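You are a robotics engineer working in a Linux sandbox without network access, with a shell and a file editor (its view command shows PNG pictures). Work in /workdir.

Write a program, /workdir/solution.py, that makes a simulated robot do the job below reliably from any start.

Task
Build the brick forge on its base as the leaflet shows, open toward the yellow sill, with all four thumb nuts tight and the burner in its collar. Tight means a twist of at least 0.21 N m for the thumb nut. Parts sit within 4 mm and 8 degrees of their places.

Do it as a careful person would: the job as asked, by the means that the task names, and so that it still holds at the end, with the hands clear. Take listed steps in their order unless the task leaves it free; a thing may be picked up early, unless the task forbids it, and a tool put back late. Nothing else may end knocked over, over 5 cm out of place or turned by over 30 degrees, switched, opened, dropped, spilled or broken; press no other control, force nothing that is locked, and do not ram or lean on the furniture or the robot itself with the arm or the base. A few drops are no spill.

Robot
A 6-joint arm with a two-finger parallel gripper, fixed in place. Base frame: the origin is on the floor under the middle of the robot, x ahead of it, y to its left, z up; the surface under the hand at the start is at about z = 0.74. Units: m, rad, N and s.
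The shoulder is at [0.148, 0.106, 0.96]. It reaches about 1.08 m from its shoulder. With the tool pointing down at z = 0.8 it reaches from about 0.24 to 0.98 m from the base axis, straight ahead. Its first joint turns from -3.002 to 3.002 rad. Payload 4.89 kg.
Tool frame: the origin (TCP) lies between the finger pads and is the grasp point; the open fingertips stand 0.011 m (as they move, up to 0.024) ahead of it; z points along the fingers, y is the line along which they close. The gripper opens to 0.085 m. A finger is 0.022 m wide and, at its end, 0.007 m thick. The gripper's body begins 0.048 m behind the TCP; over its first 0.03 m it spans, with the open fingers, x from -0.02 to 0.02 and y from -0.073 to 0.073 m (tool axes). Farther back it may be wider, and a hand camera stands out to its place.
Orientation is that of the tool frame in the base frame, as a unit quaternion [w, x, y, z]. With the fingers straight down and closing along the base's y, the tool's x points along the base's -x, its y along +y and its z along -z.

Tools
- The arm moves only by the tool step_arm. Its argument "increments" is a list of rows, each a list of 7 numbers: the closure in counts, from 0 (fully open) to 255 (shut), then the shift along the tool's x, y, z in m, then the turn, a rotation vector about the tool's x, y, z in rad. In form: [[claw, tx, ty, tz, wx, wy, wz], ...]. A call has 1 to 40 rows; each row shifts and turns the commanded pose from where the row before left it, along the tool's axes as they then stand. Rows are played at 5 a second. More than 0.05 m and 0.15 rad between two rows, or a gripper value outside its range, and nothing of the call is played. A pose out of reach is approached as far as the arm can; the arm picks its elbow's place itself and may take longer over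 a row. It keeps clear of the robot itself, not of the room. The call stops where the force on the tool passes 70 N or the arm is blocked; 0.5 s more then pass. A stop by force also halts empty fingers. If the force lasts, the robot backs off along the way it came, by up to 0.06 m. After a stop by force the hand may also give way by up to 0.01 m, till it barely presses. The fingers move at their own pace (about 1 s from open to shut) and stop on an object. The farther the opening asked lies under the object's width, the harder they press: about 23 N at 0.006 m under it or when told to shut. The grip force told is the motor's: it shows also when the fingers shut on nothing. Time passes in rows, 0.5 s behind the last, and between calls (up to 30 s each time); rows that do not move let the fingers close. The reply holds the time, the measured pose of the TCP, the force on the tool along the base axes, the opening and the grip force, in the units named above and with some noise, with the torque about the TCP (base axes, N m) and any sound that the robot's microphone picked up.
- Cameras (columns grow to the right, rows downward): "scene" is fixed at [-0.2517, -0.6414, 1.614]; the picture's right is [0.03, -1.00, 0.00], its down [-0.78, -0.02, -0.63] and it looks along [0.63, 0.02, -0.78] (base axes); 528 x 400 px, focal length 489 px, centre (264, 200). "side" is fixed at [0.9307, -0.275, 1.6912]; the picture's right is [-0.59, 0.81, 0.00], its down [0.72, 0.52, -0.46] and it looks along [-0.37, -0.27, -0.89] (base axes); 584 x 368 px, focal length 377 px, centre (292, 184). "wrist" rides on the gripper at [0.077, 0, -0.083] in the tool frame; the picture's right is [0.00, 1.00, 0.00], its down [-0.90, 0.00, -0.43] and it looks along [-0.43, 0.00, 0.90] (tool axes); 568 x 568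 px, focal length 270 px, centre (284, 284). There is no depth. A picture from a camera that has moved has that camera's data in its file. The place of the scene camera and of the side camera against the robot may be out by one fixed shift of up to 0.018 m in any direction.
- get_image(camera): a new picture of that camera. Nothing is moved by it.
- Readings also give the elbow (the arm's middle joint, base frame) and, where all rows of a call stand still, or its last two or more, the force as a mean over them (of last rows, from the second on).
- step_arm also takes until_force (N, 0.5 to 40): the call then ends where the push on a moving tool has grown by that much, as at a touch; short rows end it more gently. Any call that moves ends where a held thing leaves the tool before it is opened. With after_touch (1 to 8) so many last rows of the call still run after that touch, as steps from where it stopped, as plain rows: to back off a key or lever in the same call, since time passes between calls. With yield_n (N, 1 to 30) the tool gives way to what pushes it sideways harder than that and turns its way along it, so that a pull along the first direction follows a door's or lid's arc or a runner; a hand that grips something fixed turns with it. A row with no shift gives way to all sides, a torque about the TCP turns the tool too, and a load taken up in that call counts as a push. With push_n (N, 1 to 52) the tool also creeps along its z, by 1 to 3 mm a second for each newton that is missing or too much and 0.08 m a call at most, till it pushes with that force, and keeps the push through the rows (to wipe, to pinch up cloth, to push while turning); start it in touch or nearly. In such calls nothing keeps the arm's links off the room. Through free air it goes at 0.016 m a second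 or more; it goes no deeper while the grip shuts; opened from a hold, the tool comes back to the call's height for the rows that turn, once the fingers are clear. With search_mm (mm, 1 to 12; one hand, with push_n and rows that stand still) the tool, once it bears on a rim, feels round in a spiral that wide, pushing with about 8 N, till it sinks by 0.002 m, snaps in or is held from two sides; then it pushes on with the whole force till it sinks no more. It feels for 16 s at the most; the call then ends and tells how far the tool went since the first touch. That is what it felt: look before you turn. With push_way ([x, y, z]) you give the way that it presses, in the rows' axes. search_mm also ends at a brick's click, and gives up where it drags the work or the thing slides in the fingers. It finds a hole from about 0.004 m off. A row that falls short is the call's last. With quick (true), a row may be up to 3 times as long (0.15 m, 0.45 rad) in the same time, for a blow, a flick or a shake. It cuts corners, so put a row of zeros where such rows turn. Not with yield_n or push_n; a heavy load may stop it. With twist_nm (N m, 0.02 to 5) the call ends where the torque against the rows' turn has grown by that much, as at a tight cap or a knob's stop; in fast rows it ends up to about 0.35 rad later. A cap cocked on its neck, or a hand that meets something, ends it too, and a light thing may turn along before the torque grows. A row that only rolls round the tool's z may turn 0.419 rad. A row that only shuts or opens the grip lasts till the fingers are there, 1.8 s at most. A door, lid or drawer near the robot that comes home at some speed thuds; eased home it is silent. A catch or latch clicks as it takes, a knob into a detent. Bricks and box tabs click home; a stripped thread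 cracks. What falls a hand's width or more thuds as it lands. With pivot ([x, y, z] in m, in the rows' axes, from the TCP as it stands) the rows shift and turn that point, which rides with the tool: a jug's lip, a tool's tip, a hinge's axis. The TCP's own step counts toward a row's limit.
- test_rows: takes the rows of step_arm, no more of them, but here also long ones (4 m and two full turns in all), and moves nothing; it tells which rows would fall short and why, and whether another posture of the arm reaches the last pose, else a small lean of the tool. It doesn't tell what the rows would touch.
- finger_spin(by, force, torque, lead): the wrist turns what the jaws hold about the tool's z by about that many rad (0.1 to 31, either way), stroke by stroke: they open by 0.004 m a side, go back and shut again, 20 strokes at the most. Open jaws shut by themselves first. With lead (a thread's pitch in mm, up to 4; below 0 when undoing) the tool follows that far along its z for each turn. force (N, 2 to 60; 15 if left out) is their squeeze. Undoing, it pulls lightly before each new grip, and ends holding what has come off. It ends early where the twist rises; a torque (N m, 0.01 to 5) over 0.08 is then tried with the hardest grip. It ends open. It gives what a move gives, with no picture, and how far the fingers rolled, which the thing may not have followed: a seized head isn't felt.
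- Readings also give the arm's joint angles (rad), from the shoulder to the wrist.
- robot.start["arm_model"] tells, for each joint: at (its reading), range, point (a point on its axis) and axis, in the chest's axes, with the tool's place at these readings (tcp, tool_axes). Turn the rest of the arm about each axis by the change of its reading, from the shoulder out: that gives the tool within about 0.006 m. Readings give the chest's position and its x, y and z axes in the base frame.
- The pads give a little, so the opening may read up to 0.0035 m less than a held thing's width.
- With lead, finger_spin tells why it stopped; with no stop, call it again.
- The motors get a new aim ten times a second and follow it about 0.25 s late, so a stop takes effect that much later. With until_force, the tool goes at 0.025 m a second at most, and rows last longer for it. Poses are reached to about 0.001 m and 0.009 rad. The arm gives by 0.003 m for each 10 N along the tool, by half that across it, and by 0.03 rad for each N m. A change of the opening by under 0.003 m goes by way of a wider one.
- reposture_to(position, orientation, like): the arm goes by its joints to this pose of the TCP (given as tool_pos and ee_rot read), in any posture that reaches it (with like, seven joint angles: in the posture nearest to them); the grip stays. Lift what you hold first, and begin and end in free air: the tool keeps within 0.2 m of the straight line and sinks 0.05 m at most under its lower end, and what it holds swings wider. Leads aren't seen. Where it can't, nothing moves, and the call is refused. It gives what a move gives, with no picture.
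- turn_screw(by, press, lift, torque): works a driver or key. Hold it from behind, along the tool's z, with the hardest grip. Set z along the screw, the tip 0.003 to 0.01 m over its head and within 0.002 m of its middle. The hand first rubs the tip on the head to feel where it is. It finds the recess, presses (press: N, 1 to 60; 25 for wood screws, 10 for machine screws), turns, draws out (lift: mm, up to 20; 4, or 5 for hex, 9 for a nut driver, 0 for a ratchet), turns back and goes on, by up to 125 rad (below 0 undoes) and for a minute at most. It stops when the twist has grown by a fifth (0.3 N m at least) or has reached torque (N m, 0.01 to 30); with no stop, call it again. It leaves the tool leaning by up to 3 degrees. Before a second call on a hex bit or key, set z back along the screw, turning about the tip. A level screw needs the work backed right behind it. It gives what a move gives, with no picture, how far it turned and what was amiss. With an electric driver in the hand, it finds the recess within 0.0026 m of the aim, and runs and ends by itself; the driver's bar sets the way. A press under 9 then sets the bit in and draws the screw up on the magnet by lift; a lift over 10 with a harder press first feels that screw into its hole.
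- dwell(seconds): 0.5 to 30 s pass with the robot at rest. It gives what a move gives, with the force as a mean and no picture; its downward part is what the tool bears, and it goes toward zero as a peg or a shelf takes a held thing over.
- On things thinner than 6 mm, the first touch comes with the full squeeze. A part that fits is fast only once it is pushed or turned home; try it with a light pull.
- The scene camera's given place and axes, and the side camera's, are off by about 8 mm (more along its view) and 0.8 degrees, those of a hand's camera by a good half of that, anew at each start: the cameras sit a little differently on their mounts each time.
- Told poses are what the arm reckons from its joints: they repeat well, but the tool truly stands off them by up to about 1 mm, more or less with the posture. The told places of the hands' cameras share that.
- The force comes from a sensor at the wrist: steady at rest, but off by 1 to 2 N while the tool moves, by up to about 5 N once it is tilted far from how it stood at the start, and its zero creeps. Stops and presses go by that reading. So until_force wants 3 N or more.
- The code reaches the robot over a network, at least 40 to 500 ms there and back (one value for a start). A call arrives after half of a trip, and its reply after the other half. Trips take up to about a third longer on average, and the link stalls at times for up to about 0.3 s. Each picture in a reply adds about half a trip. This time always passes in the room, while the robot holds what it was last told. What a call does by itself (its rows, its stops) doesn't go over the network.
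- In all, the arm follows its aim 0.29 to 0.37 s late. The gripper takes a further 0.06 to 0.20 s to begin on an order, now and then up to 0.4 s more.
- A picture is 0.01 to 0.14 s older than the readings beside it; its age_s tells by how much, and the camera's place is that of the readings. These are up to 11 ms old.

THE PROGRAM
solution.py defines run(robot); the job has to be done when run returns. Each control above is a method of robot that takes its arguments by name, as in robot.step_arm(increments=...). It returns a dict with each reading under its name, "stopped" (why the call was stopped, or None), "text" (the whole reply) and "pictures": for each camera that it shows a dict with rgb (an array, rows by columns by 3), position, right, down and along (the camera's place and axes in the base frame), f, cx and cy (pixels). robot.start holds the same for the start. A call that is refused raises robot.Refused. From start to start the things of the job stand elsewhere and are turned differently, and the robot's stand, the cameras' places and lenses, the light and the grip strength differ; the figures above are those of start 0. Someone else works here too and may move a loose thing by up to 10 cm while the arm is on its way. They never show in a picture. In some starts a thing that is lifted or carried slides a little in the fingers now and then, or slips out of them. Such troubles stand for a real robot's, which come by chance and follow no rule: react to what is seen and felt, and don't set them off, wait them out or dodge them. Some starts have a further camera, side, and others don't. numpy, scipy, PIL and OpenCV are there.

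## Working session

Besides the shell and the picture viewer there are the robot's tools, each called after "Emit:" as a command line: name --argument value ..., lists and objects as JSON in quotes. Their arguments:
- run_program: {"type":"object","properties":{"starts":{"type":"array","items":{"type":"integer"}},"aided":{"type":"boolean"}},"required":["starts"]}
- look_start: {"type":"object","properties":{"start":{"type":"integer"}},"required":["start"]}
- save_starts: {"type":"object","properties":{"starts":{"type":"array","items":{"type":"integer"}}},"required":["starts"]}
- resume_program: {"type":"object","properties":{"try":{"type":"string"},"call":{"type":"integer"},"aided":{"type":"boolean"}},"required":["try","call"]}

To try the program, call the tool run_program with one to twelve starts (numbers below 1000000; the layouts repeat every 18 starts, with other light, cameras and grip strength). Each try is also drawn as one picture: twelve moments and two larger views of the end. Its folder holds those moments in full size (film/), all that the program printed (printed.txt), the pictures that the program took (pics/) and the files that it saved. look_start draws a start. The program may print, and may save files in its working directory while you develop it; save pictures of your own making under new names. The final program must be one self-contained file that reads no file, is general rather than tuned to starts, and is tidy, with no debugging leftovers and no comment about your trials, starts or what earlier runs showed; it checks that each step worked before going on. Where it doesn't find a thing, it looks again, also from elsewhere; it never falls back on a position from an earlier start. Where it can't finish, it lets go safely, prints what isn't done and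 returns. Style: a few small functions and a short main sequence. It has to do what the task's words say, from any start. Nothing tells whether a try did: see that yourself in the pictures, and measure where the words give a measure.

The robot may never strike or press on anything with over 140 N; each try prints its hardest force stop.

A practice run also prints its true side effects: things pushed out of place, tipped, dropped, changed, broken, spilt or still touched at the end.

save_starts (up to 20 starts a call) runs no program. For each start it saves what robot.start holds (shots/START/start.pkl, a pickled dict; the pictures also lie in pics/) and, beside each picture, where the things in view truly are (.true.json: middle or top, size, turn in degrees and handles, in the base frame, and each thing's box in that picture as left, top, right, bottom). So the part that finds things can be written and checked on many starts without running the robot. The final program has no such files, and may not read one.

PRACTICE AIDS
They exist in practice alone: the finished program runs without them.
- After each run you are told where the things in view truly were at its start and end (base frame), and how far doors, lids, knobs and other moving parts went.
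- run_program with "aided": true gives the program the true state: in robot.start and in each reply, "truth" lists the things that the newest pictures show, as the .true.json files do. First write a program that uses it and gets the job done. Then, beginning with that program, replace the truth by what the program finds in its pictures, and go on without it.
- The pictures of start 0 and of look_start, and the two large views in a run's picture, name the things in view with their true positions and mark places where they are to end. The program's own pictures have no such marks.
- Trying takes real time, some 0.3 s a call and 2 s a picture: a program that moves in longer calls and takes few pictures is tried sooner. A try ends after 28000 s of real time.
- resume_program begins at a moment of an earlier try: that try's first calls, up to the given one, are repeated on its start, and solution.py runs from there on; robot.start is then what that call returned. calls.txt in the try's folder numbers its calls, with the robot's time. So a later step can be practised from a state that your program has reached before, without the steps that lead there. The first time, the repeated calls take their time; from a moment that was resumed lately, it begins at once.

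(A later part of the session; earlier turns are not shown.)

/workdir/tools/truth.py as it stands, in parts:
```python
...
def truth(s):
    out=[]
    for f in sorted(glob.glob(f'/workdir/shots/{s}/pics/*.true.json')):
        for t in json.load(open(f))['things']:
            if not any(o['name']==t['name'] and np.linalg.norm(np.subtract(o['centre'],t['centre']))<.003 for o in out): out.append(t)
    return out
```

View /workdir/v/a.png

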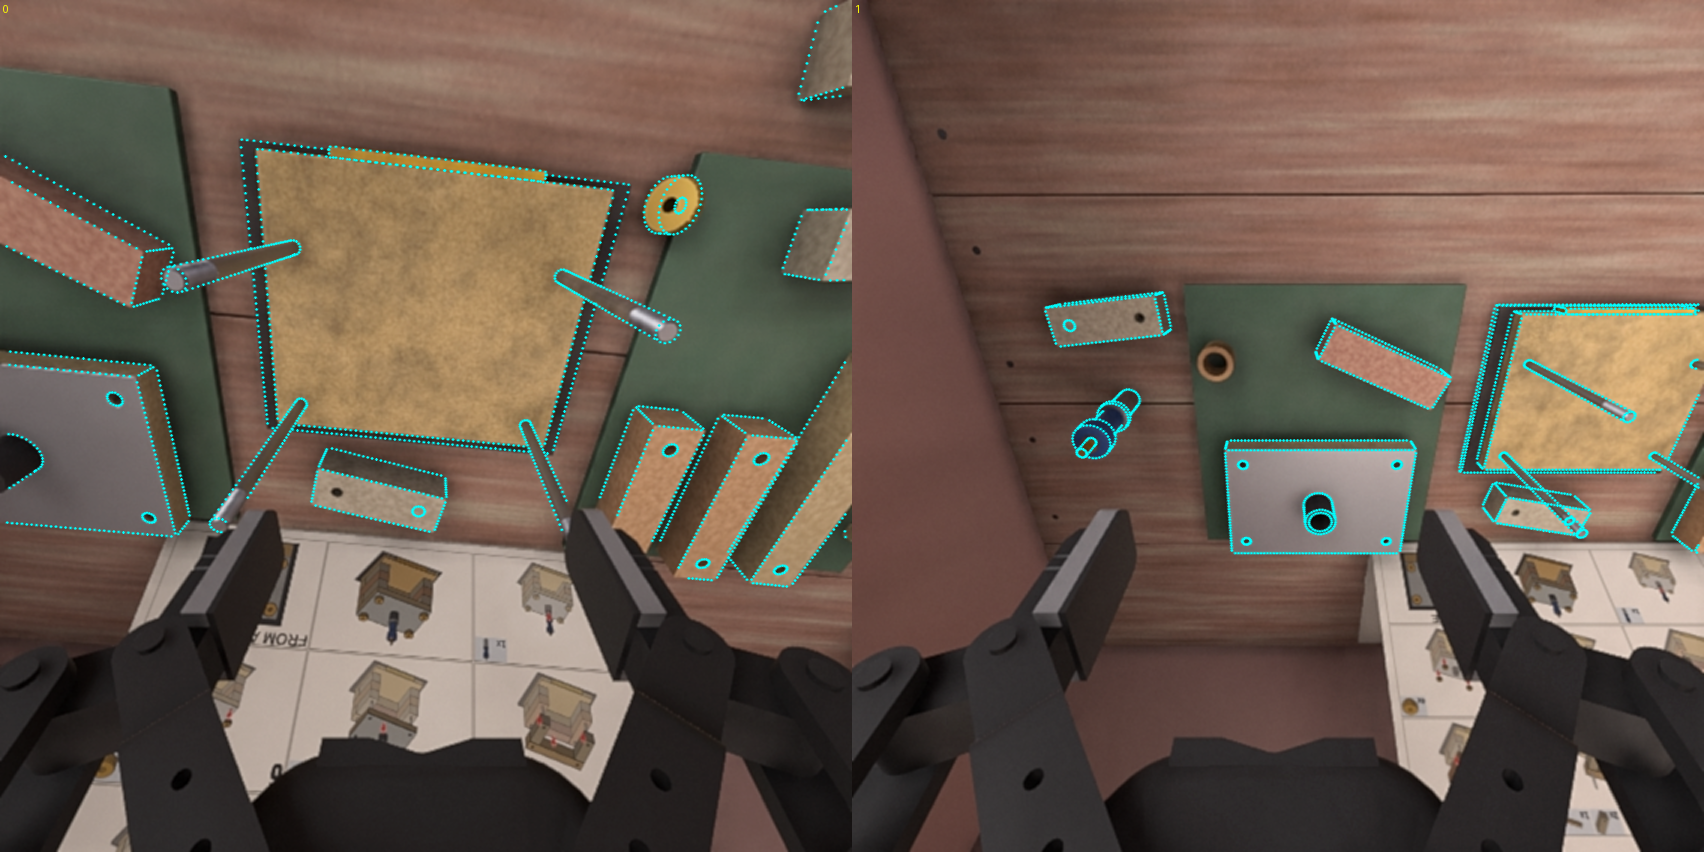

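```bash
cd /workdir && ls -la . src tools && cat src/a_model.py
```

```text
.:
total 48
drwxr-xr-x  9 agent agent 4096 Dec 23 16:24 .
drwxr-xr-x 22 root  root  4096 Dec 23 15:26 ..
drwxr-xr-x  2 agent agent 4096 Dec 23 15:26 pics
drwxr-xr-x 25 agent agent 4096 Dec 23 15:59 runs
drwxr-xr-x 20 agent agent 4096 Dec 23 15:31 shots
-rw-r--r--  1 agent agent 4148 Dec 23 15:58 solution.py
drwxr-xr-x  2 agent agent 4096 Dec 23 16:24 src
drwxr-xr-x  3 agent agent 4096 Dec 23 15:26 start0
drwxr-xr-x  2 agent agent 4096 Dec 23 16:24 tools
drwxr-xr-x  2 agent agent 4096 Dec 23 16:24 v

src:
total 28
drwxr-xr-x 2 agent agent 4096 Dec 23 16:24 .
drwxr-xr-x 9 agent agent 4096 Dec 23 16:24 ..
-rw-r--r-- 1 agent agent 6903 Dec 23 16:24 a_model.py
-rw-r--r-- 1 agent agent 8831 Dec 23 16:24 b_vision.py

tools:
total 48
drwxr-xr-x 2 agent agent 4096 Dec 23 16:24 .
drwxr-xr-x 9 agent agent 4096 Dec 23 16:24 ..
-rw-r--r-- 1 agent agent 2405 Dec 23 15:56 cal.py
-rw-r--r-- 1 agent agent 1162 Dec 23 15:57 colors.py
-rw-r--r-- 1 agent agent  626 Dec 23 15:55 data.py
-rw-r--r-- 1 agent agent  757 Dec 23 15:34 geo.py
-rw-r--r-- 1 agent agent 2608 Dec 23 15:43 lib0.py
-rw-r--r-- 1 agent agent  759 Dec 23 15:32 mont.py
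-rw-r--r-- 1 agent agent 1190 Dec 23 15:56 mosaic.py
-rw-r--r-- 1 agent agent 1790 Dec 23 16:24 off.py
-rw-r--r-- 1 agent agent  571 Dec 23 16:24 t1.py
-rw-r--r-- 1 agent agent  330 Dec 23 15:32 truth.py
"""Builds the brick forge: three courses of bricks, the roof, four thumb nuts and the burner.

The wrist camera is calibrated on the bench, and every part is found by fitting its edges to the
pictures.  Each part is looked at before it is picked, again in the hand, and again in its place.
"""
import itertools
from collections import namedtuple

import cv2
import numpy as np
from scipy import ndimage
from scipy.optimize import least_squares
from scipy.spatial.transform import Rotation

X, Y, Z = np.eye(3)


# ---------------------------------------------------------------- geometry

def pose(position=(0, 0, 0), turn=(0, 0, 0)):
    frame = np.eye(4)
    frame[:3, :3] = Rotation.from_rotvec(turn).as_matrix()
    frame[:3, 3] = position
    return frame


def shifted(frame, step):
    return pose(step) @ frame


def carry(frame, points):
    return points @ frame[:3, :3].T + frame[:3, 3]


def turn_of(frame):
    return Rotation.from_matrix(frame[:3, :3]).as_rotvec()


def unit(vector):
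    return vector / (np.linalg.norm(vector, axis=-1, keepdims=True) + 1e-12)


def heading(angle):
    return np.array([np.cos(angle), np.sin(angle), 0])


def bearing(vector):
    return np.arctan2(vector[1], vector[0])


def wrap(angle):
    return (angle + np.pi) % (2 * np.pi) - np.pi


def swing(start, end):
    """The shortest turn that takes one direction to another."""
    axis = np.cross(start, end)
    return unit(axis) * np.arctan2(np.linalg.norm(axis), start @ end)


def apart(a, b):
    return np.linalg.norm(a[:3, 3] - b[:3, 3])


inv = np.linalg.inv

# ---------------------------------------------------------------- the things

Solid = namedtuple("Solid", "middle half round")


def block(x, y, z):
    """A box from its spans in mm; a single number is a span to both sides."""
    spans = np.array([(-s, s) if np.isscalar(s) else s for s in (x, y, z)]) / 1000
    return Solid(spans.mean(1), abs(spans[:, 1] - spans[:, 0]) / 2, False)


def drum(radius, z, x=0, y=0):
    return block((x - radius, x + radius), (y - radius, y + radius), z)._replace(round=True)


def brick(length, *holes):
    return [block(length / 2, 18, 16)], [(x, 0, z, 5) for x in holes for z in (-16, 16)]


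RODS = [(x, y) for y in (52, -52) for x in (-82, 82)]
BENCH, FLOOR, ROD_TOP = 0.74, 0.764, 0.892

# Solids and the rims of holes (x, y, z, radius in mm).  The base has its sill toward -y.
MODELS = {
    "long": brick(200, -82, 82),
    "medium": brick(140, -52, 52),
    "short": brick(103, 33.5),
    "plain": brick(125),
    "roof": ([block(100, 70, 11), drum(16, (11, 41))], [(x, y, 11, 5) for x, y in RODS] + [(0, 0, 41, 12)]),
    "nut": ([drum(15, (-3, 8)), drum(9, (-8, -3))], [(0, 0, 8, 4), (0, 0, -8, 4)]),
    "burner": ([drum(11, (-62, 22)), drum(15, (-17, -11)), drum(16, (28, 41)), drum(4, (41, 61))], []),
    "base": ([block(115, (-105, 85), (-24, -18)), block(100, (-100, 70), (-18, 0)),
              block(60, (-105, -100), (-18, 0))] + [drum(4, (0, 128), x, y) for x, y in RODS], []),
}
BRICKS = ("long", "medium", "short", "plain")

# Log colour ratios (red / green, green / blue) less those of the bench's wood.
TINTS = {"long": (-.10, .13), "medium": (0, .15), "short": (-.16, 0), "plain": (.05, .02),
         "roof": (-.22, -.14), "base": (-.08, .23)}


def fingertip(opening):
    """How far the fingertips stand ahead of the tool's origin."""
    return 0.024 - 1.8 * opening ** 2


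def hand_solids(opening):
    gap, tip = opening * 500, fingertip(opening) * 1000
    finger = [(11, 0, 8, tip - 20, tip), (12, 0, 13, tip - 40, tip - 20), (19, 0, 34, -48, tip - 40)]
    return [block(x, (side * (gap + inner), side * (gap + outer)), (back, front))
            for x, inner, outer, back, front in finger for side in (-1, 1)] + [
        block(20, 60 + gap * 0.32, (-100, -48)), drum(40, (-200, -100)), block((-56, -28), 19, (-130, -83)),
        block((68, 98), 20, (-115, -84)), block((56, 68), 20, (-115, -91))]


def grid(*spans):
    return np.stack(np.meshgrid(*spans, indexing="ij"), -1).reshape(-1, len(spans))


def skin(solids, step):
    """Points on the solids' surfaces, about one step apart."""
    out = []
    for middle, half, is_round in solids:
        spans = [np.linspace(-1, 1, int(2 * h / step) + 2) for h in half]
        points = np.vstack([grid(*[(-1, 1) if j == i else spans[j] for j in range(3)]) for i in range(3)])
        if is_round:
            points[:, :2] = unit(points[:, :2]) * abs(points[:, :2]).max(1, keepdims=True)
        out.append(middle + points * half)
    return np.vstack(out)


def hidden(solids, frame, eye, points):
    """Whether the way from each point to the eye leads through one of the solids."""
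    to_local = inv(frame)
    points = carry(to_local, points)
    way = carry(to_local, eye) - points + 1e-9
    out = np.zeros(len(points), bool)
    for middle, half, is_round in solids:
        p, half = points - middle, half - 0.0003
        first, last = np.sort([(-half - p) / way, (half - p) / way], axis=0)
        if is_round:
            a, b = (way[:, :2] ** 2).sum(1), (p * way)[:, :2].sum(1)
            root = np.sqrt(np.maximum(b * b - a * ((p[:, :2] ** 2).sum(1) - half[0] ** 2), 0))
            first[:, :2], last[:, :2] = ((-b - root) / a)[:, None], ((-b + root) / a)[:, None]
        out |= first.max(1).clip(min=0) < last.min(1).clip(max=1)
    return out


def edges(kind, eye):
    """Points along a thing's edges and outline for this eye, with the edges' directions."""
    def line(middle, axis, half):
        steps = np.linspace(-1, 1, int(half / 0.002) + 3)[1:-1, None]
        return np.hstack([middle + steps * half * axis, np.tile(axis, (len(steps), 1))])

    def circle(middle, radius):
        spokes = np.array([heading(a) for a in np.linspace(0, 2 * np.pi, int(radius * 1500) + 10, False)])
        return np.hstack([middle + radius * spokes, np.cross(Z, spokes)])

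    solids, holes = MODELS[kind]
    out = [circle(np.array(hole[:3]) / 1000, hole[3] / 1000) for hole in holes]
    for middle, half, is_round in solids:
        if is_round:
            toward = eye - middle
            spread = np.arccos(min(1, half[0] / np.hypot(*toward[:2])))
            out += [circle(middle + side * half[2] * Z, half[0]) for side in (-1, 1)]
            out += [line(middle + half[0] * heading(bearing(toward) + side * spread), Z, half[2]) for side in (-1, 1)]
        else:
            for i, axis in enumerate(np.eye(3)):
                corners = grid(*[(0,) if j == i else (-1, 1) for j in range(3)])
                out += [line(middle + corner * half, axis, half[i]) for corner in corners]
    return np.hsplit(np.vstack(out), 2)


class Thing:
    def __init__(self, kind, frame, support=0.0):
        self.kind, self.frame, self.support = kind, frame, support
        self.solids = MODELS[kind][0]

    def points(self, step):
        return carry(self.frame, skin(self.solids, step))
```

```bash
cd /workdir && cat src/b_vision.py && cat tools/lib0.py && cat tools/off.py && cat tools/t1.py && cat tools/mont.py
```

```text
# ---------------------------------------------------------------- seeing

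class View:
    """A picture of the wrist camera, with the camera's place and the hand that is in the way."""

    def __init__(self, picture, tool, opening, mount):
        self.rgb, self.f = picture["rgb"], picture["f"]
        self.centre = np.array([picture["cx"], picture["cy"]]) - 0.5
        self.told = pose(picture["position"])
        self.told[:3, :3] = np.column_stack([picture[axis] for axis in ("right", "down", "along")])
        self.frame, self.tool, self.opening = self.told @ mount, tool, opening
        smooth = cv2.GaussianBlur(self.rgb.astype("f4"), (0, 0), 0.7)
        self.shade = smooth @ np.array([[.33, 1.5, 0], [.34, -1.5, 1.2], [.33, 0, -1.2]], "f4")
        logs = np.log(smooth + 4) @ np.array([[1, 0, 0], [-1, 1, 1], [0, -1, 0]], "f4")
        wood = (logs[..., 0] > 0.12) & (logs[..., 0] > logs[..., 1]) & (logs[..., 2] > 3.3)
        self.logs, self.wood = logs, np.median(logs[wood] if wood.any() else logs[0], axis=0)

    @property
    def eye(self):
        return self.frame[:3, 3]

    def project(self, points):
        local = carry(inv(self.frame), points)
        return self.centre + self.f * local[..., :2] / local[..., 2:].clip(min=1e-3)

    def rays(self, pixels):
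        return unit(np.c_[(pixels - self.centre) / self.f, np.ones(len(pixels))] @ self.frame[:3, :3].T)

    def on_plane(self, pixels, height):
        rays = self.rays(pixels)
        return self.eye + rays * ((height - self.eye[2]) / rays[:, 2:].clip(max=-1e-3))

    def shows(self, points, others=()):
        pixels = self.project(points)
        free = ((pixels > 3) & (pixels < np.array(self.rgb.shape[1::-1]) - 4)).all(1)
        hand = [s._replace(half=s.half + 0.0015) for s in hand_solids(self.opening)[:7]]
        free &= ~hidden(hand, self.tool, self.eye, points)
        for other in others:
            free &= ~hidden(other.solids, other.frame, self.eye, points)
        return free

    def tint(self, pixels):
        return sample(self.logs, pixels) - self.wood


def sample(image, pixels):
    rows = np.asarray(pixels, "f4").reshape(len(pixels), -1, 2)
    values = cv2.remap(image, rows, None, cv2.INTER_LINEAR, borderMode=cv2.BORDER_REPLICATE)
    return values.reshape(pixels.shape[:-1] + image.shape[2:])


def calibrate(views):
    """How the camera truly sits against its told place, from spots that several pictures show."""
    sift, spots = cv2.SIFT_create(1500, contrastThreshold=0.008), []
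    for view in views:
        keys, codes = sift.detectAndCompute(cv2.cvtColor(view.rgb, cv2.COLOR_RGB2GRAY), None)
        pixels = np.array([key.pt for key in keys]) - 0.25
        free = view.shows(view.eye + 0.3 * view.rays(pixels))
        spots.append((np.c_[(pixels - view.centre) / view.f, np.ones(len(pixels))][free], codes[free]))
    pairs = [(i, j, spots[i][0][best.queryIdx], spots[j][0][best.trainIdx])
             for i, j in itertools.combinations(range(len(views)), 2)
             for best, second in cv2.BFMatcher().knnMatch(spots[i][1], spots[j][1], k=2)
             if best.distance < 0.75 * second.distance]
    first, second, ray_a, ray_b = map(np.array, zip(*pairs))

    def misses(mount):
        frames = np.array([view.told for view in views]) @ pose(mount[:3], mount[3:])
        a = unit(np.einsum("nij,nj->ni", frames[first, :3, :3], ray_a))
        b = unit(np.einsum("nij,nj->ni", frames[second, :3, :3], ray_b))
        line = frames[second, :3, 3] - frames[first, :3, 3]
        scale = np.sqrt((np.cross(a, line) ** 2 + np.cross(b, line) ** 2).sum(1))
        return np.r_[views[0].f * (line * np.cross(a, b)).sum(1) / scale, mount / 0.01]

    mount = np.zeros(6)
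    for tolerance in (3, 1, 0.3):
        mount = least_squares(misses, mount, loss="cauchy", f_scale=tolerance, x_scale=0.001).x
    return pose(mount[:3], mount[3:])


def edge_misses(thing, view, reach, others):
    """For the visible edge points: the way across to the picture's edge (pixels), how clear
    that edge is (0 to 1), and how a small move of the thing would shift them."""
    points, ways = edges(thing.kind, carry(inv(thing.frame), view.eye))
    points, ways = carry(thing.frame, points), ways @ thing.frame[:3, :3].T
    free = view.shows(points, [thing, *others])
    if not free.any():
        return np.zeros((0, 8))
    points, ways = points[free], ways[free]
    pixels = view.project(points)
    along = unit(view.project(points + 1e-4 * ways) - pixels)
    across = along[:, ::-1] * (1, -1)
    steps = np.arange(-reach - 1, reach + 1.1, 0.5)
    probes = pixels[:, None] + steps[:, None] * across[:, None]
    profile = sum(sample(view.shade, probes + side * along[:, None]) for side in (-1.3, 0, 1.3)) / 3
    slope = np.linalg.norm(profile[:, 2:] - profile[:, :-2], axis=2) / (profile[..., 0].mean(1)[:, None] + 15)
    left, mid, right = slope[:, :-2], slope[:, 1:-1], slope[:, 2:]
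    clear = ((mid - 0.015) / 0.05).clip(0, 1) * ((mid >= left) & (mid > right))
    best = np.arange(len(points)), (clear * mid ** 0.5 * np.exp(-1.5 * (steps[2:-2] / reach) ** 2)).argmax(1)
    miss = steps[2:-2][best[1]] + 0.25 * ((right - left) / (2 * mid - left - right).clip(min=1e-6))[best].clip(-1, 1)
    gain = np.column_stack([((view.project(points + 1e-4 * axis) - pixels) * across).sum(1) for axis in (X, Y, Z)])
    return np.column_stack([miss, clear[best], 1e4 * gain, 1e4 * np.cross(points - thing.frame[:3, 3], gain)])


def fit(thing, views, slack, others=(), reaches=(7, 5, 4, 3, 2, 2)):
    """The thing, moved so that its edges lie on those in the pictures.  slack tells how far it
    may be off along and about the room's axes; its support is the share of edges that were met."""
    start, thing = thing.frame, Thing(thing.kind, thing.frame.copy())
    firmness = np.diag(1 / np.square(slack))
    for reach in reaches:
        found = np.vstack([edge_misses(thing, view, reach, others) for view in views])
        miss, clear, gain = found[:, 0], found[:, 1], found[:, 2:]
        gone = np.r_[thing.frame[:3, 3] - start[:3, 3], turn_of(thing.frame @ inv(start))]
        step = np.zeros(6)
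        for _ in range(5):
            weighted = gain.T * clear / (1 + ((miss - gain @ step) / (0.25 * reach)) ** 2)
            step = np.linalg.solve(weighted @ gain + firmness, weighted @ miss - firmness @ gone)
        thing.frame[:3, :3] = pose(turn=step[3:])[:3, :3] @ thing.frame[:3, :3]
        thing.frame[:3, 3] += step[:3]
        thing.support = (clear * (abs(miss - gain @ step) < 0.9)).sum() / max(len(miss), 30)
    return thing


def rectangles(view, sizes, height, cell=0.002):
    """Where the picture shows a level face of one of these kinds and sizes: (score, kind, frame)."""
    middle = view.on_plane(view.centre[None] * (1, 0.75), height)[0]
    count = int(min(0.42, 1.1 * (view.eye[2] - height)) / cell)
    span = np.arange(-count, count + 1) * cell
    points = middle + grid(span, span, [0])
    pixels = view.project(points).reshape(len(span), -1, 2)
    free = view.shows(points).reshape(len(span), -1)
    tint = view.tint(pixels)
    shade = cv2.GaussianBlur(tint * np.array([2, 2, 1], "f4"), (0, 0), 0.6)
    alike = {kind: (np.exp(-((tint[..., :2] - TINTS[kind]) ** 2).sum(2) / 0.012) * free).astype("f4")
             for kind, _, _ in sizes}
    found = []
    for degrees in range(0, 180, 5):
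        spin = cv2.getRotationMatrix2D((count, count), -degrees, 1)
        turned = cv2.warpAffine(shade, spin, free.shape, borderMode=cv2.BORDER_REPLICATE)
        slopes = np.gradient(turned, axis=(0, 1))
        for kind, length, width in sizes:
            rows, columns = round(length / cell / 2), round(width / cell / 2)
            ends = np.linalg.norm(cv2.blur(slopes[0], (2 * columns - 3, 1)), axis=2)
            sides = np.linalg.norm(cv2.blur(slopes[1], (1, rows)), axis=2)
            ends = cv2.dilate(ends, np.ones((5, 1))).clip(max=0.12)
            sides = cv2.dilate(sides, np.ones((1, 3))).clip(max=0.12)
            rim = [np.roll(ends, s * rows, 0) for s in (-1, 1)]
            rim += [np.roll(sides, (s * rows // 2, t * columns), (0, 1)) for s in (-1, 1) for t in (-1, 1)]
            score = 6 / sum(0.12 / (edge + 1e-4) for edge in rim)
            score *= cv2.blur(cv2.warpAffine(alike[kind], spin, free.shape), (2 * columns - 3, 2 * rows - 3))
            for i, j in np.argwhere((score > 0.25) & (score == cv2.dilate(score, np.ones((15, 15))))):
                frame = pose(middle, np.radians(degrees) * Z) @ pose((span[i], span[j], 0))
                found.append((score[i, j], kind, frame))
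    found.sort(key=lambda entry: -entry[0])
    kept = []
    for entry in found:
        if all(apart(entry[2], other[2]) > 0.025 or entry[1] != other[1] for other in kept):
            kept.append(entry)
    return kept

import numpy as np, pickle, time
from scipy.spatial.transform import Rotation as Rot
from PIL import Image
np.set_printoptions(precision=4,suppress=True,linewidth=160)
def quatR(q): return Rot.from_quat([q[1],q[2],q[3],q[0]]).as_matrix()
def rotv(v): return Rot.from_rotvec(v).as_matrix()
FLIP=np.diag([-1.,1,-1])
def down(yaw,tilt=0.0):
    return rotv([0,0,yaw])@FLIP@rotv([0,tilt,0])
def wrap(a): return (a+np.pi)%(2*np.pi)-np.pi
def pan(p):
    return np.arctan2(p[1],p[0]-.06)-np.arcsin(.134/np.hypot(p[0]-.06,p[1]))
def split(p,R):
    z=R[:,2]; ax=np.cross([0,0,-1],z); n=np.linalg.norm(ax)
    lean=ax/max(n,1e-9)*np.arctan2(n,-z[2]); U=rotv(-lean)@R@FLIP
    q=pan(p-.242*z)
    return q+wrap(np.arctan2(U[1,0],U[0,0])-q),lean
class Arm:
    def __init__(s,robot):
        s.r=robot; s.last=robot.start; s.sync(); s.claw=0 if s.last['width']>.08 else 255; s.verbose=True
    def sync(s): s.p=np.array(s.last['tool_pos']); s.R=quatR(s.last['ee_rot'])
    def rows(s,p,R,dl=0.045,da=0.13):
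        y0,l0=split(s.p,s.R); y1,l1=split(p,R)
        n=int(max(1,np.ceil(np.linalg.norm(p-s.p)/dl),np.ceil((abs(y1-y0)+np.linalg.norm(l1-l0))/da)))
        out=[];Rc=s.R
        for i in range(1,n+1):
            Rn=rotv(l0+(l1-l0)*i/n)@down(y0+(y1-y0)*i/n)
            out.append([s.claw,*(Rc.T@(p-s.p)/n),*Rot.from_matrix(Rc.T@Rn).as_rotvec()]); Rc=Rn
        return [[float(x) for x in r] for r in out]
    def go(s,p,R=None,dl=0.045,da=0.13,still=0,**kw):
        p=np.array(p,float); R=s.R if R is None else R
        rows=s.rows(p,R,dl,da)+[[s.claw,0,0,0,0,0,0]]*still
        for i in range(0,len(rows),40):
            s.last=s.r.step_arm(increments=rows[i:i+40],**kw)
            if s.last['stopped']: break
        err=np.array(s.last['tool_pos'])-p
        if s.last['stopped'] or np.linalg.norm(err)>.008:
            s.sync()
            if s.verbose: print(s.last['text'].replace('\n',' | ')[:700])
        else: s.p,s.R=p,R
        if s.verbose: print('go',p,'err',err,s.last['stopped'],s.last['wrist_force'],'t',s.last['time'])
        return s.last
    def fix(s,p,R=None):
        R=s.R if R is None else R
        s.go(p,R,still=1); s.sync(); return s.go(p,R,still=1)
    def grip(s,claw,n=1):
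        s.claw=claw; s.last=s.r.step_arm(increments=[[claw,0,0,0,0,0,0]]*n); print('grip',claw,s.last['width'],s.last['gripper_force']); return s.last
    def pic(s,name,cam='wrist'):
        r=s.r.get_image(camera=cam); r['pose']=(s.last['tool_pos'],s.last['ee_rot'],s.last['width']); pickle.dump(r,open(name+'.pkl','wb')); Image.fromarray(r['pictures'][cam]['rgb']).save(name+'.png'); return r
import sys,os,pickle,time; sys.path.insert(0,'/workdir/tools')
import glob
src=''.join(open(f).read() for f in sorted(glob.glob('/workdir/src/[a-z]_*.py')))
open('/workdir/v/forge.py','w').write(src); sys.path.insert(0,'/workdir/v')
from forge import *
import forge
from truth import truth
from mont import mont
np.set_printoptions(precision=4,suppress=True,linewidth=170)
NAMES=['first']+['sur%d'%i for i in range(6)]+['cal%d'%i for i in range(4)]
def mkview(f,mount=np.eye(4)):
    r=pickle.load(open(f,'rb')); p,q,w=r['pose']; T=pose(p); T[:3,:3]=Rotation.from_quat([*q[1:],q[0]]).as_matrix()
    return View(r['pictures']['wrist'],T,w,mount)
def mount_of(s):
    f=f'/workdir/v/mount{s}.npy'
    if not os.path.exists(f): np.save(f,calibrate(views_of(s,np.eye(4))))
    return np.load(f)
def views_of(s,m=None):
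    m=mount_of(s) if m is None else m
    return [mkview(f'/workdir/runs/{"006" if s<9 else "007"}_start{s}/{n}.pkl',m) for n in NAMES]
KIND={'forge base':'base','forge roof':'roof','gas burner':'burner','thumb nut':'nut'}
def true_thing(t):
    k=KIND.get(t['name'],t['name'].split()[0]); F=pose(t['centre'],np.radians(t['yaw'])*Z)
    if k=='base': F=F@pose((0,.01,-.052))
    if k=='roof': F=F@pose((0,0,-.015))
    th=Thing(k,F); th.tilt=t['tilt']; return th
def true_things(s): return [true_thing(t) for t in truth(s)]
def draw(view,things,scale=2,others=()):
    im=cv2.resize(np.clip(view.rgb*(125/np.median(view.rgb[:300,:,0])),0,255).astype('uint8'),None,fx=scale,fy=scale,interpolation=cv2.INTER_CUBIC)
    for t in things:
        p,_=edges(t.kind,carry(inv(t.frame),view.eye)); p=carry(t.frame,p); p=p[view.shows(p,[t,*others])]
        for u,v in (view.project(p)+.5)*scale-.5: cv2.circle(im,(int(u*16),int(v*16)),12,(0,255,255),-1,cv2.LINE_AA,4)
    return im
from off import *
for s in range(0,18,2):
    V=views_of(s); T=true_things(s); out=[]
    t0=time.time()
    for t in T:
        if t.tilt>30: continue
        f=fit(t,V[1:],[.01]*3+[.2]*3); d=(f.frame[:3,3]-t.frame[:3,3])*1000
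        out.append(f'{t.kind[:3]} {np.round(d,1)} {np.degrees(np.arccos(min(1,f.frame[2,2]))):.0f}/{t.tilt} s{f.support:.2f}')
    print(s,round(time.time()-t0,1),'; '.join(out[:2]+out[3:5]+out[6:7]+out[9:14]))
V=views_of(1);T=[fit(t,V[1:],[.01]*3+[.2]*3) for t in true_things(1)]
mont([draw(V[i],T,1.5) for i in (10,6)],'/workdir/v/a.png',2)
import sys
from PIL import Image, ImageDraw
def mont(files,out,cols,scale=1.0,labels=None):
    ims=[Image.open(f).convert('RGB') if isinstance(f,str) else Image.fromarray(f) for f in files]
    ims=[i.resize((int(i.width*scale),int(i.height*scale)),Image.LANCZOS) for i in ims]
    w=max(i.width for i in ims);h=max(i.height for i in ims)
    rows=(len(ims)+cols-1)//cols
    M=Image.new('RGB',(w*cols,h*rows))
    for k,i in enumerate(ims):
        M.paste(i,((k%cols)*w,(k//cols)*h))
        ImageDraw.Draw(M).text(((k%cols)*w+3,(k//cols)*h+3),labels[k] if labels else (files[k][-40:] if isinstance(files[k],str) else str(k)),fill=(255,255,0))
    M.save(out)
if __name__=='__main__':
    mont(sys.argv[4:],sys.argv[1],int(sys.argv[2]),float(sys.argv[3]))
```

```bash
cd /workdir && cat tools/truth.py && cat solution.py | tail -30 && ls runs runs/006_start0 shots/0 shots/0/pics && python3 -c "
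import sys; sys.path.insert(0,'tools')
from truth import truth
for t in truth(8): print(t)
"
```

```text
import json,glob,pickle,numpy as np
def truth(s):
    out=[]
    for f in sorted(glob.glob(f'/workdir/shots/{s}/pics/*.true.json')):
        for t in json.load(open(f))['things']:
            if not any(o['name']==t['name'] and np.linalg.norm(np.subtract(o['centre'],t['centre']))<.003 for o in out): out.append(t)
    return out
        r=s.r.get_image(camera=cam); r['pose']=(s.last['tool_pos'],s.last['ee_rot'],s.last['width']); pickle.dump(r,open(name+'.pkl','wb')); Image.fromarray(r['pictures'][cam]['rgb']).save(name+'.png'); return r
def run(robot):
    a=Arm(robot); a.verbose=False
    a.go([0.45,0.,1.0],down(0))
    a.go([0.42,0.06,0.85],down(0,-.6)); a.go([0.42,0.074,0.795],down(0,-.75),still=2); a.pic('nut0')
    a.go([0.45,0.074,0.79],down(0,-.3),still=2); a.pic('nut1')
    a.go([0.38,0.074,0.95],down(0,-.3))
    a.go([0.36,-0.326,0.95],down(0,-.9))
    a.go([0.39,-0.326,0.85],down(0,-1.0),still=2); a.pic('bur0')
    a.go([0.40,-0.326,0.91],down(0,-.6),still=2); a.pic('bur1')
    a.go([0.45,-0.326,0.98],down(0,-.6))
    a.go([0.66,-0.30,0.95],down(0,-.6))
    a.go([0.67,-0.30,0.83],down(0,-.8),still=2); a.pic('roof0')
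    a.go([0.6,-0.40,0.86],down(0,-.3),still=2); a.pic('ring0')
    a.go([0.6,-0.30,1.0],down(0))
    a.grip(150,3)
    A=np.array([0.598,0.077,0.892]); R=down(np.arctan2(.85,-.53)-0.0)
    R=down(np.arctan2(-.85,.53)); A=np.array([0.702,-0.087,0.892])
    a.go([0.6,0.,1.05],R)
    a.fix(A+[0,0,0.06],R)
    for x,y in [(-x,0) for x in [.022,.03,.04,.05,.06,.066,.072]]+[(-.05,.02),(-.05,.026),(-.05,.032),(-.024,.04),(-.03,.04),(0,.0)]:
        p=A-R[:,0]*x-R[:,1]*y
        a.go(p+[0,0,-.02],R,still=1)
        r=a.go(p+[0,0,-.102],R,dl=.004,until_force=3.5)
        print('probe',x,y,'behind',round(.892-r['tool_pos'][2],4),bool(r['stopped']))
        a.sync(); a.go(p+[0,0,-.02],R)
    a.go(p+[0,0,.0],R)
    for f in (4,10,20,30):
        r=a.go(p+R[:,1]*.06,R,dl=.003,until_force=f); print('push',f,np.array(r['tool_pos'])-p,r['wrist_force'],r['stopped']); a.sync(); a.go(p,R)
    a.go(p+[0,0,.1],R); print(a.pic('end')['truth'][0])
runs:
002_start8
003_start8
004_start8
005_start8
006_start0
006_start1
006_start2
006_start3
006_start4
006_start5
006_start6
006_start7
006_start8
007_start10
007_start11
007_start12
007_start13
007_start14
007_start15
007_start16
007_start17
007_start9
008_start8

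runs/006_start0:
cal0.pkl
cal0.png
cal1.pkl
cal1.png
cal2.pkl
cal2.png
cal3.pkl
cal3.png
calls.txt
film
film.png
first.pkl
first.png
pics
printed.txt
solution.py
sur0.pkl
sur0.png
sur1.pkl
sur1.png
sur2.pkl
sur2.png
sur3.pkl
sur3.png
sur4.pkl
sur4.png
sur5.pkl
sur5.png

shots/0:
pics
start.pkl

shots/0/pics:
000_scene.json
000_scene.png
000_scene.true.json
000_side.json
000_side.png
000_side.true.json
000_wrist.json
000_wrist.png
000_wrist.true.json
{'name': 'forge base', 'centre': [0.638, -0.005, 0.816], 'size': [0.23, 0.19, 0.152], 'yaw': -90.0, 'tilt': 0, 'foot_top_z': [0.74, 0.892], 'box': [180, 109, 305, 232]}
{'name': 'long brick', 'centre': [0.723, 0.314, 0.765], 'size': [0.2, 0.036, 0.032], 'yaw': 0.0, 'tilt': 0, 'foot_top_z': [0.749, 0.781], 'box': [67, 217, 155, 281]}
{'name': 'short brick', 'centre': [0.557, -0.501, 0.756], 'size': [0.103, 0.036, 0.032], 'yaw': 16.0, 'tilt': 0, 'foot_top_z': [0.74, 0.772], 'box': [348, 99, 387, 119]}
{'name': 'short brick', 'centre': [0.498, -0.171, 0.762], 'size': [0.103, 0.036, 0.032], 'yaw': 9.0, 'tilt': 7, 'foot_top_z': [0.74, 0.784], 'box': [309, 151, 356, 184]}
{'name': 'medium brick', 'centre': [0.753, 0.178, 0.765], 'size': [0.14, 0.036, 0.032], 'yaw': 0.0, 'tilt': 0, 'foot_top_z': [0.749, 0.781], 'box': [120, 184, 181, 227]}
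{'name': 'medium brick', 'centre': [0.753, 0.246, 0.765], 'size': [0.14, 0.036, 0.032], 'yaw': 1.0, 'tilt': 0, 'foot_top_z': [0.749, 0.781], 'box': [94, 200, 158, 246]}
{'name': 'plain brick', 'centre': [0.789, -0.054, 0.756], 'size': [0.125, 0.036, 0.032], 'yaw': -94.0, 'tilt': 0, 'foot_top_z': [0.74, 0.772], 'box': [183, 136, 229, 173]}
{'name': 'long brick', 'centre': [0.75, 0.385, 0.765], 'size': [0.2, 0.036, 0.032], 'yaw': -8.0, 'tilt': 0, 'foot_top_z': [0.749, 0.781], 'box': [32, 228, 110, 305]}
{'name': 'short brick', 'centre': [0.474, 0.306, 0.756], 'size': [0.103, 0.036, 0.032], 'yaw': -100.0, 'tilt': 0, 'foot_top_z': [0.74, 0.772], 'box': [182, 279, 242, 338]}
{'name': 'short brick', 'centre': [0.46, 0.14, 0.756], 'size': [0.103, 0.036, 0.032], 'yaw': -170.0, 'tilt': 0, 'foot_top_z': [0.74, 0.772], 'box': [246, 234, 303, 273]}
{'name': 'forge roof', 'centre': [0.754, -0.29, 0.785], 'size': [0.2, 0.14, 0.052], 'yaw': -90.0, 'tilt': 0, 'foot_top_z': [0.759, 0.811], 'box': [229, 92, 311, 141]}
{'name': 'gas burner', 'centre': [0.44, -0.326, 0.801], 'size': [0.032, 0.032, 0.123], 'yaw': 149.0, 'tilt': 0, 'foot_top_z': [0.74, 0.863], 'box': [376, 110, 394, 156]}
{'name': 'thumb nut', 'centre': [0.461, 0.074, 0.748], 'size': [0.03, 0.03, 0.016], 'yaw': 56.0, 'tilt': 0, 'foot_top_z': [0.74, 0.756], 'box': [284, 229, 299, 242]}
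{'name': 'thumb nut', 'centre': [0.608, 0.2, 0.757], 'size': [0.03, 0.03, 0.016], 'yaw': 151.0, 'tilt': 0, 'foot_top_z': [0.749, 0.765], 'box': [187, 232, 203, 246]}
{'name': 'thumb nut', 'centre': [0.496, 0.429, 0.748], 'size': [0.03, 0.03, 0.016], 'yaw': 72.0, 'tilt': 0, 'foot_top_z': [0.74, 0.756], 'box': [142, 345, 163, 366]}
{'name': 'thumb nut', 'centre': [0.422, 0.202, 0.748], 'size': [0.03, 0.03, 0.016], 'yaw': -103.0, 'tilt': 0, 'foot_top_z': [0.74, 0.756], 'box': [264, 276, 281, 292]}
```

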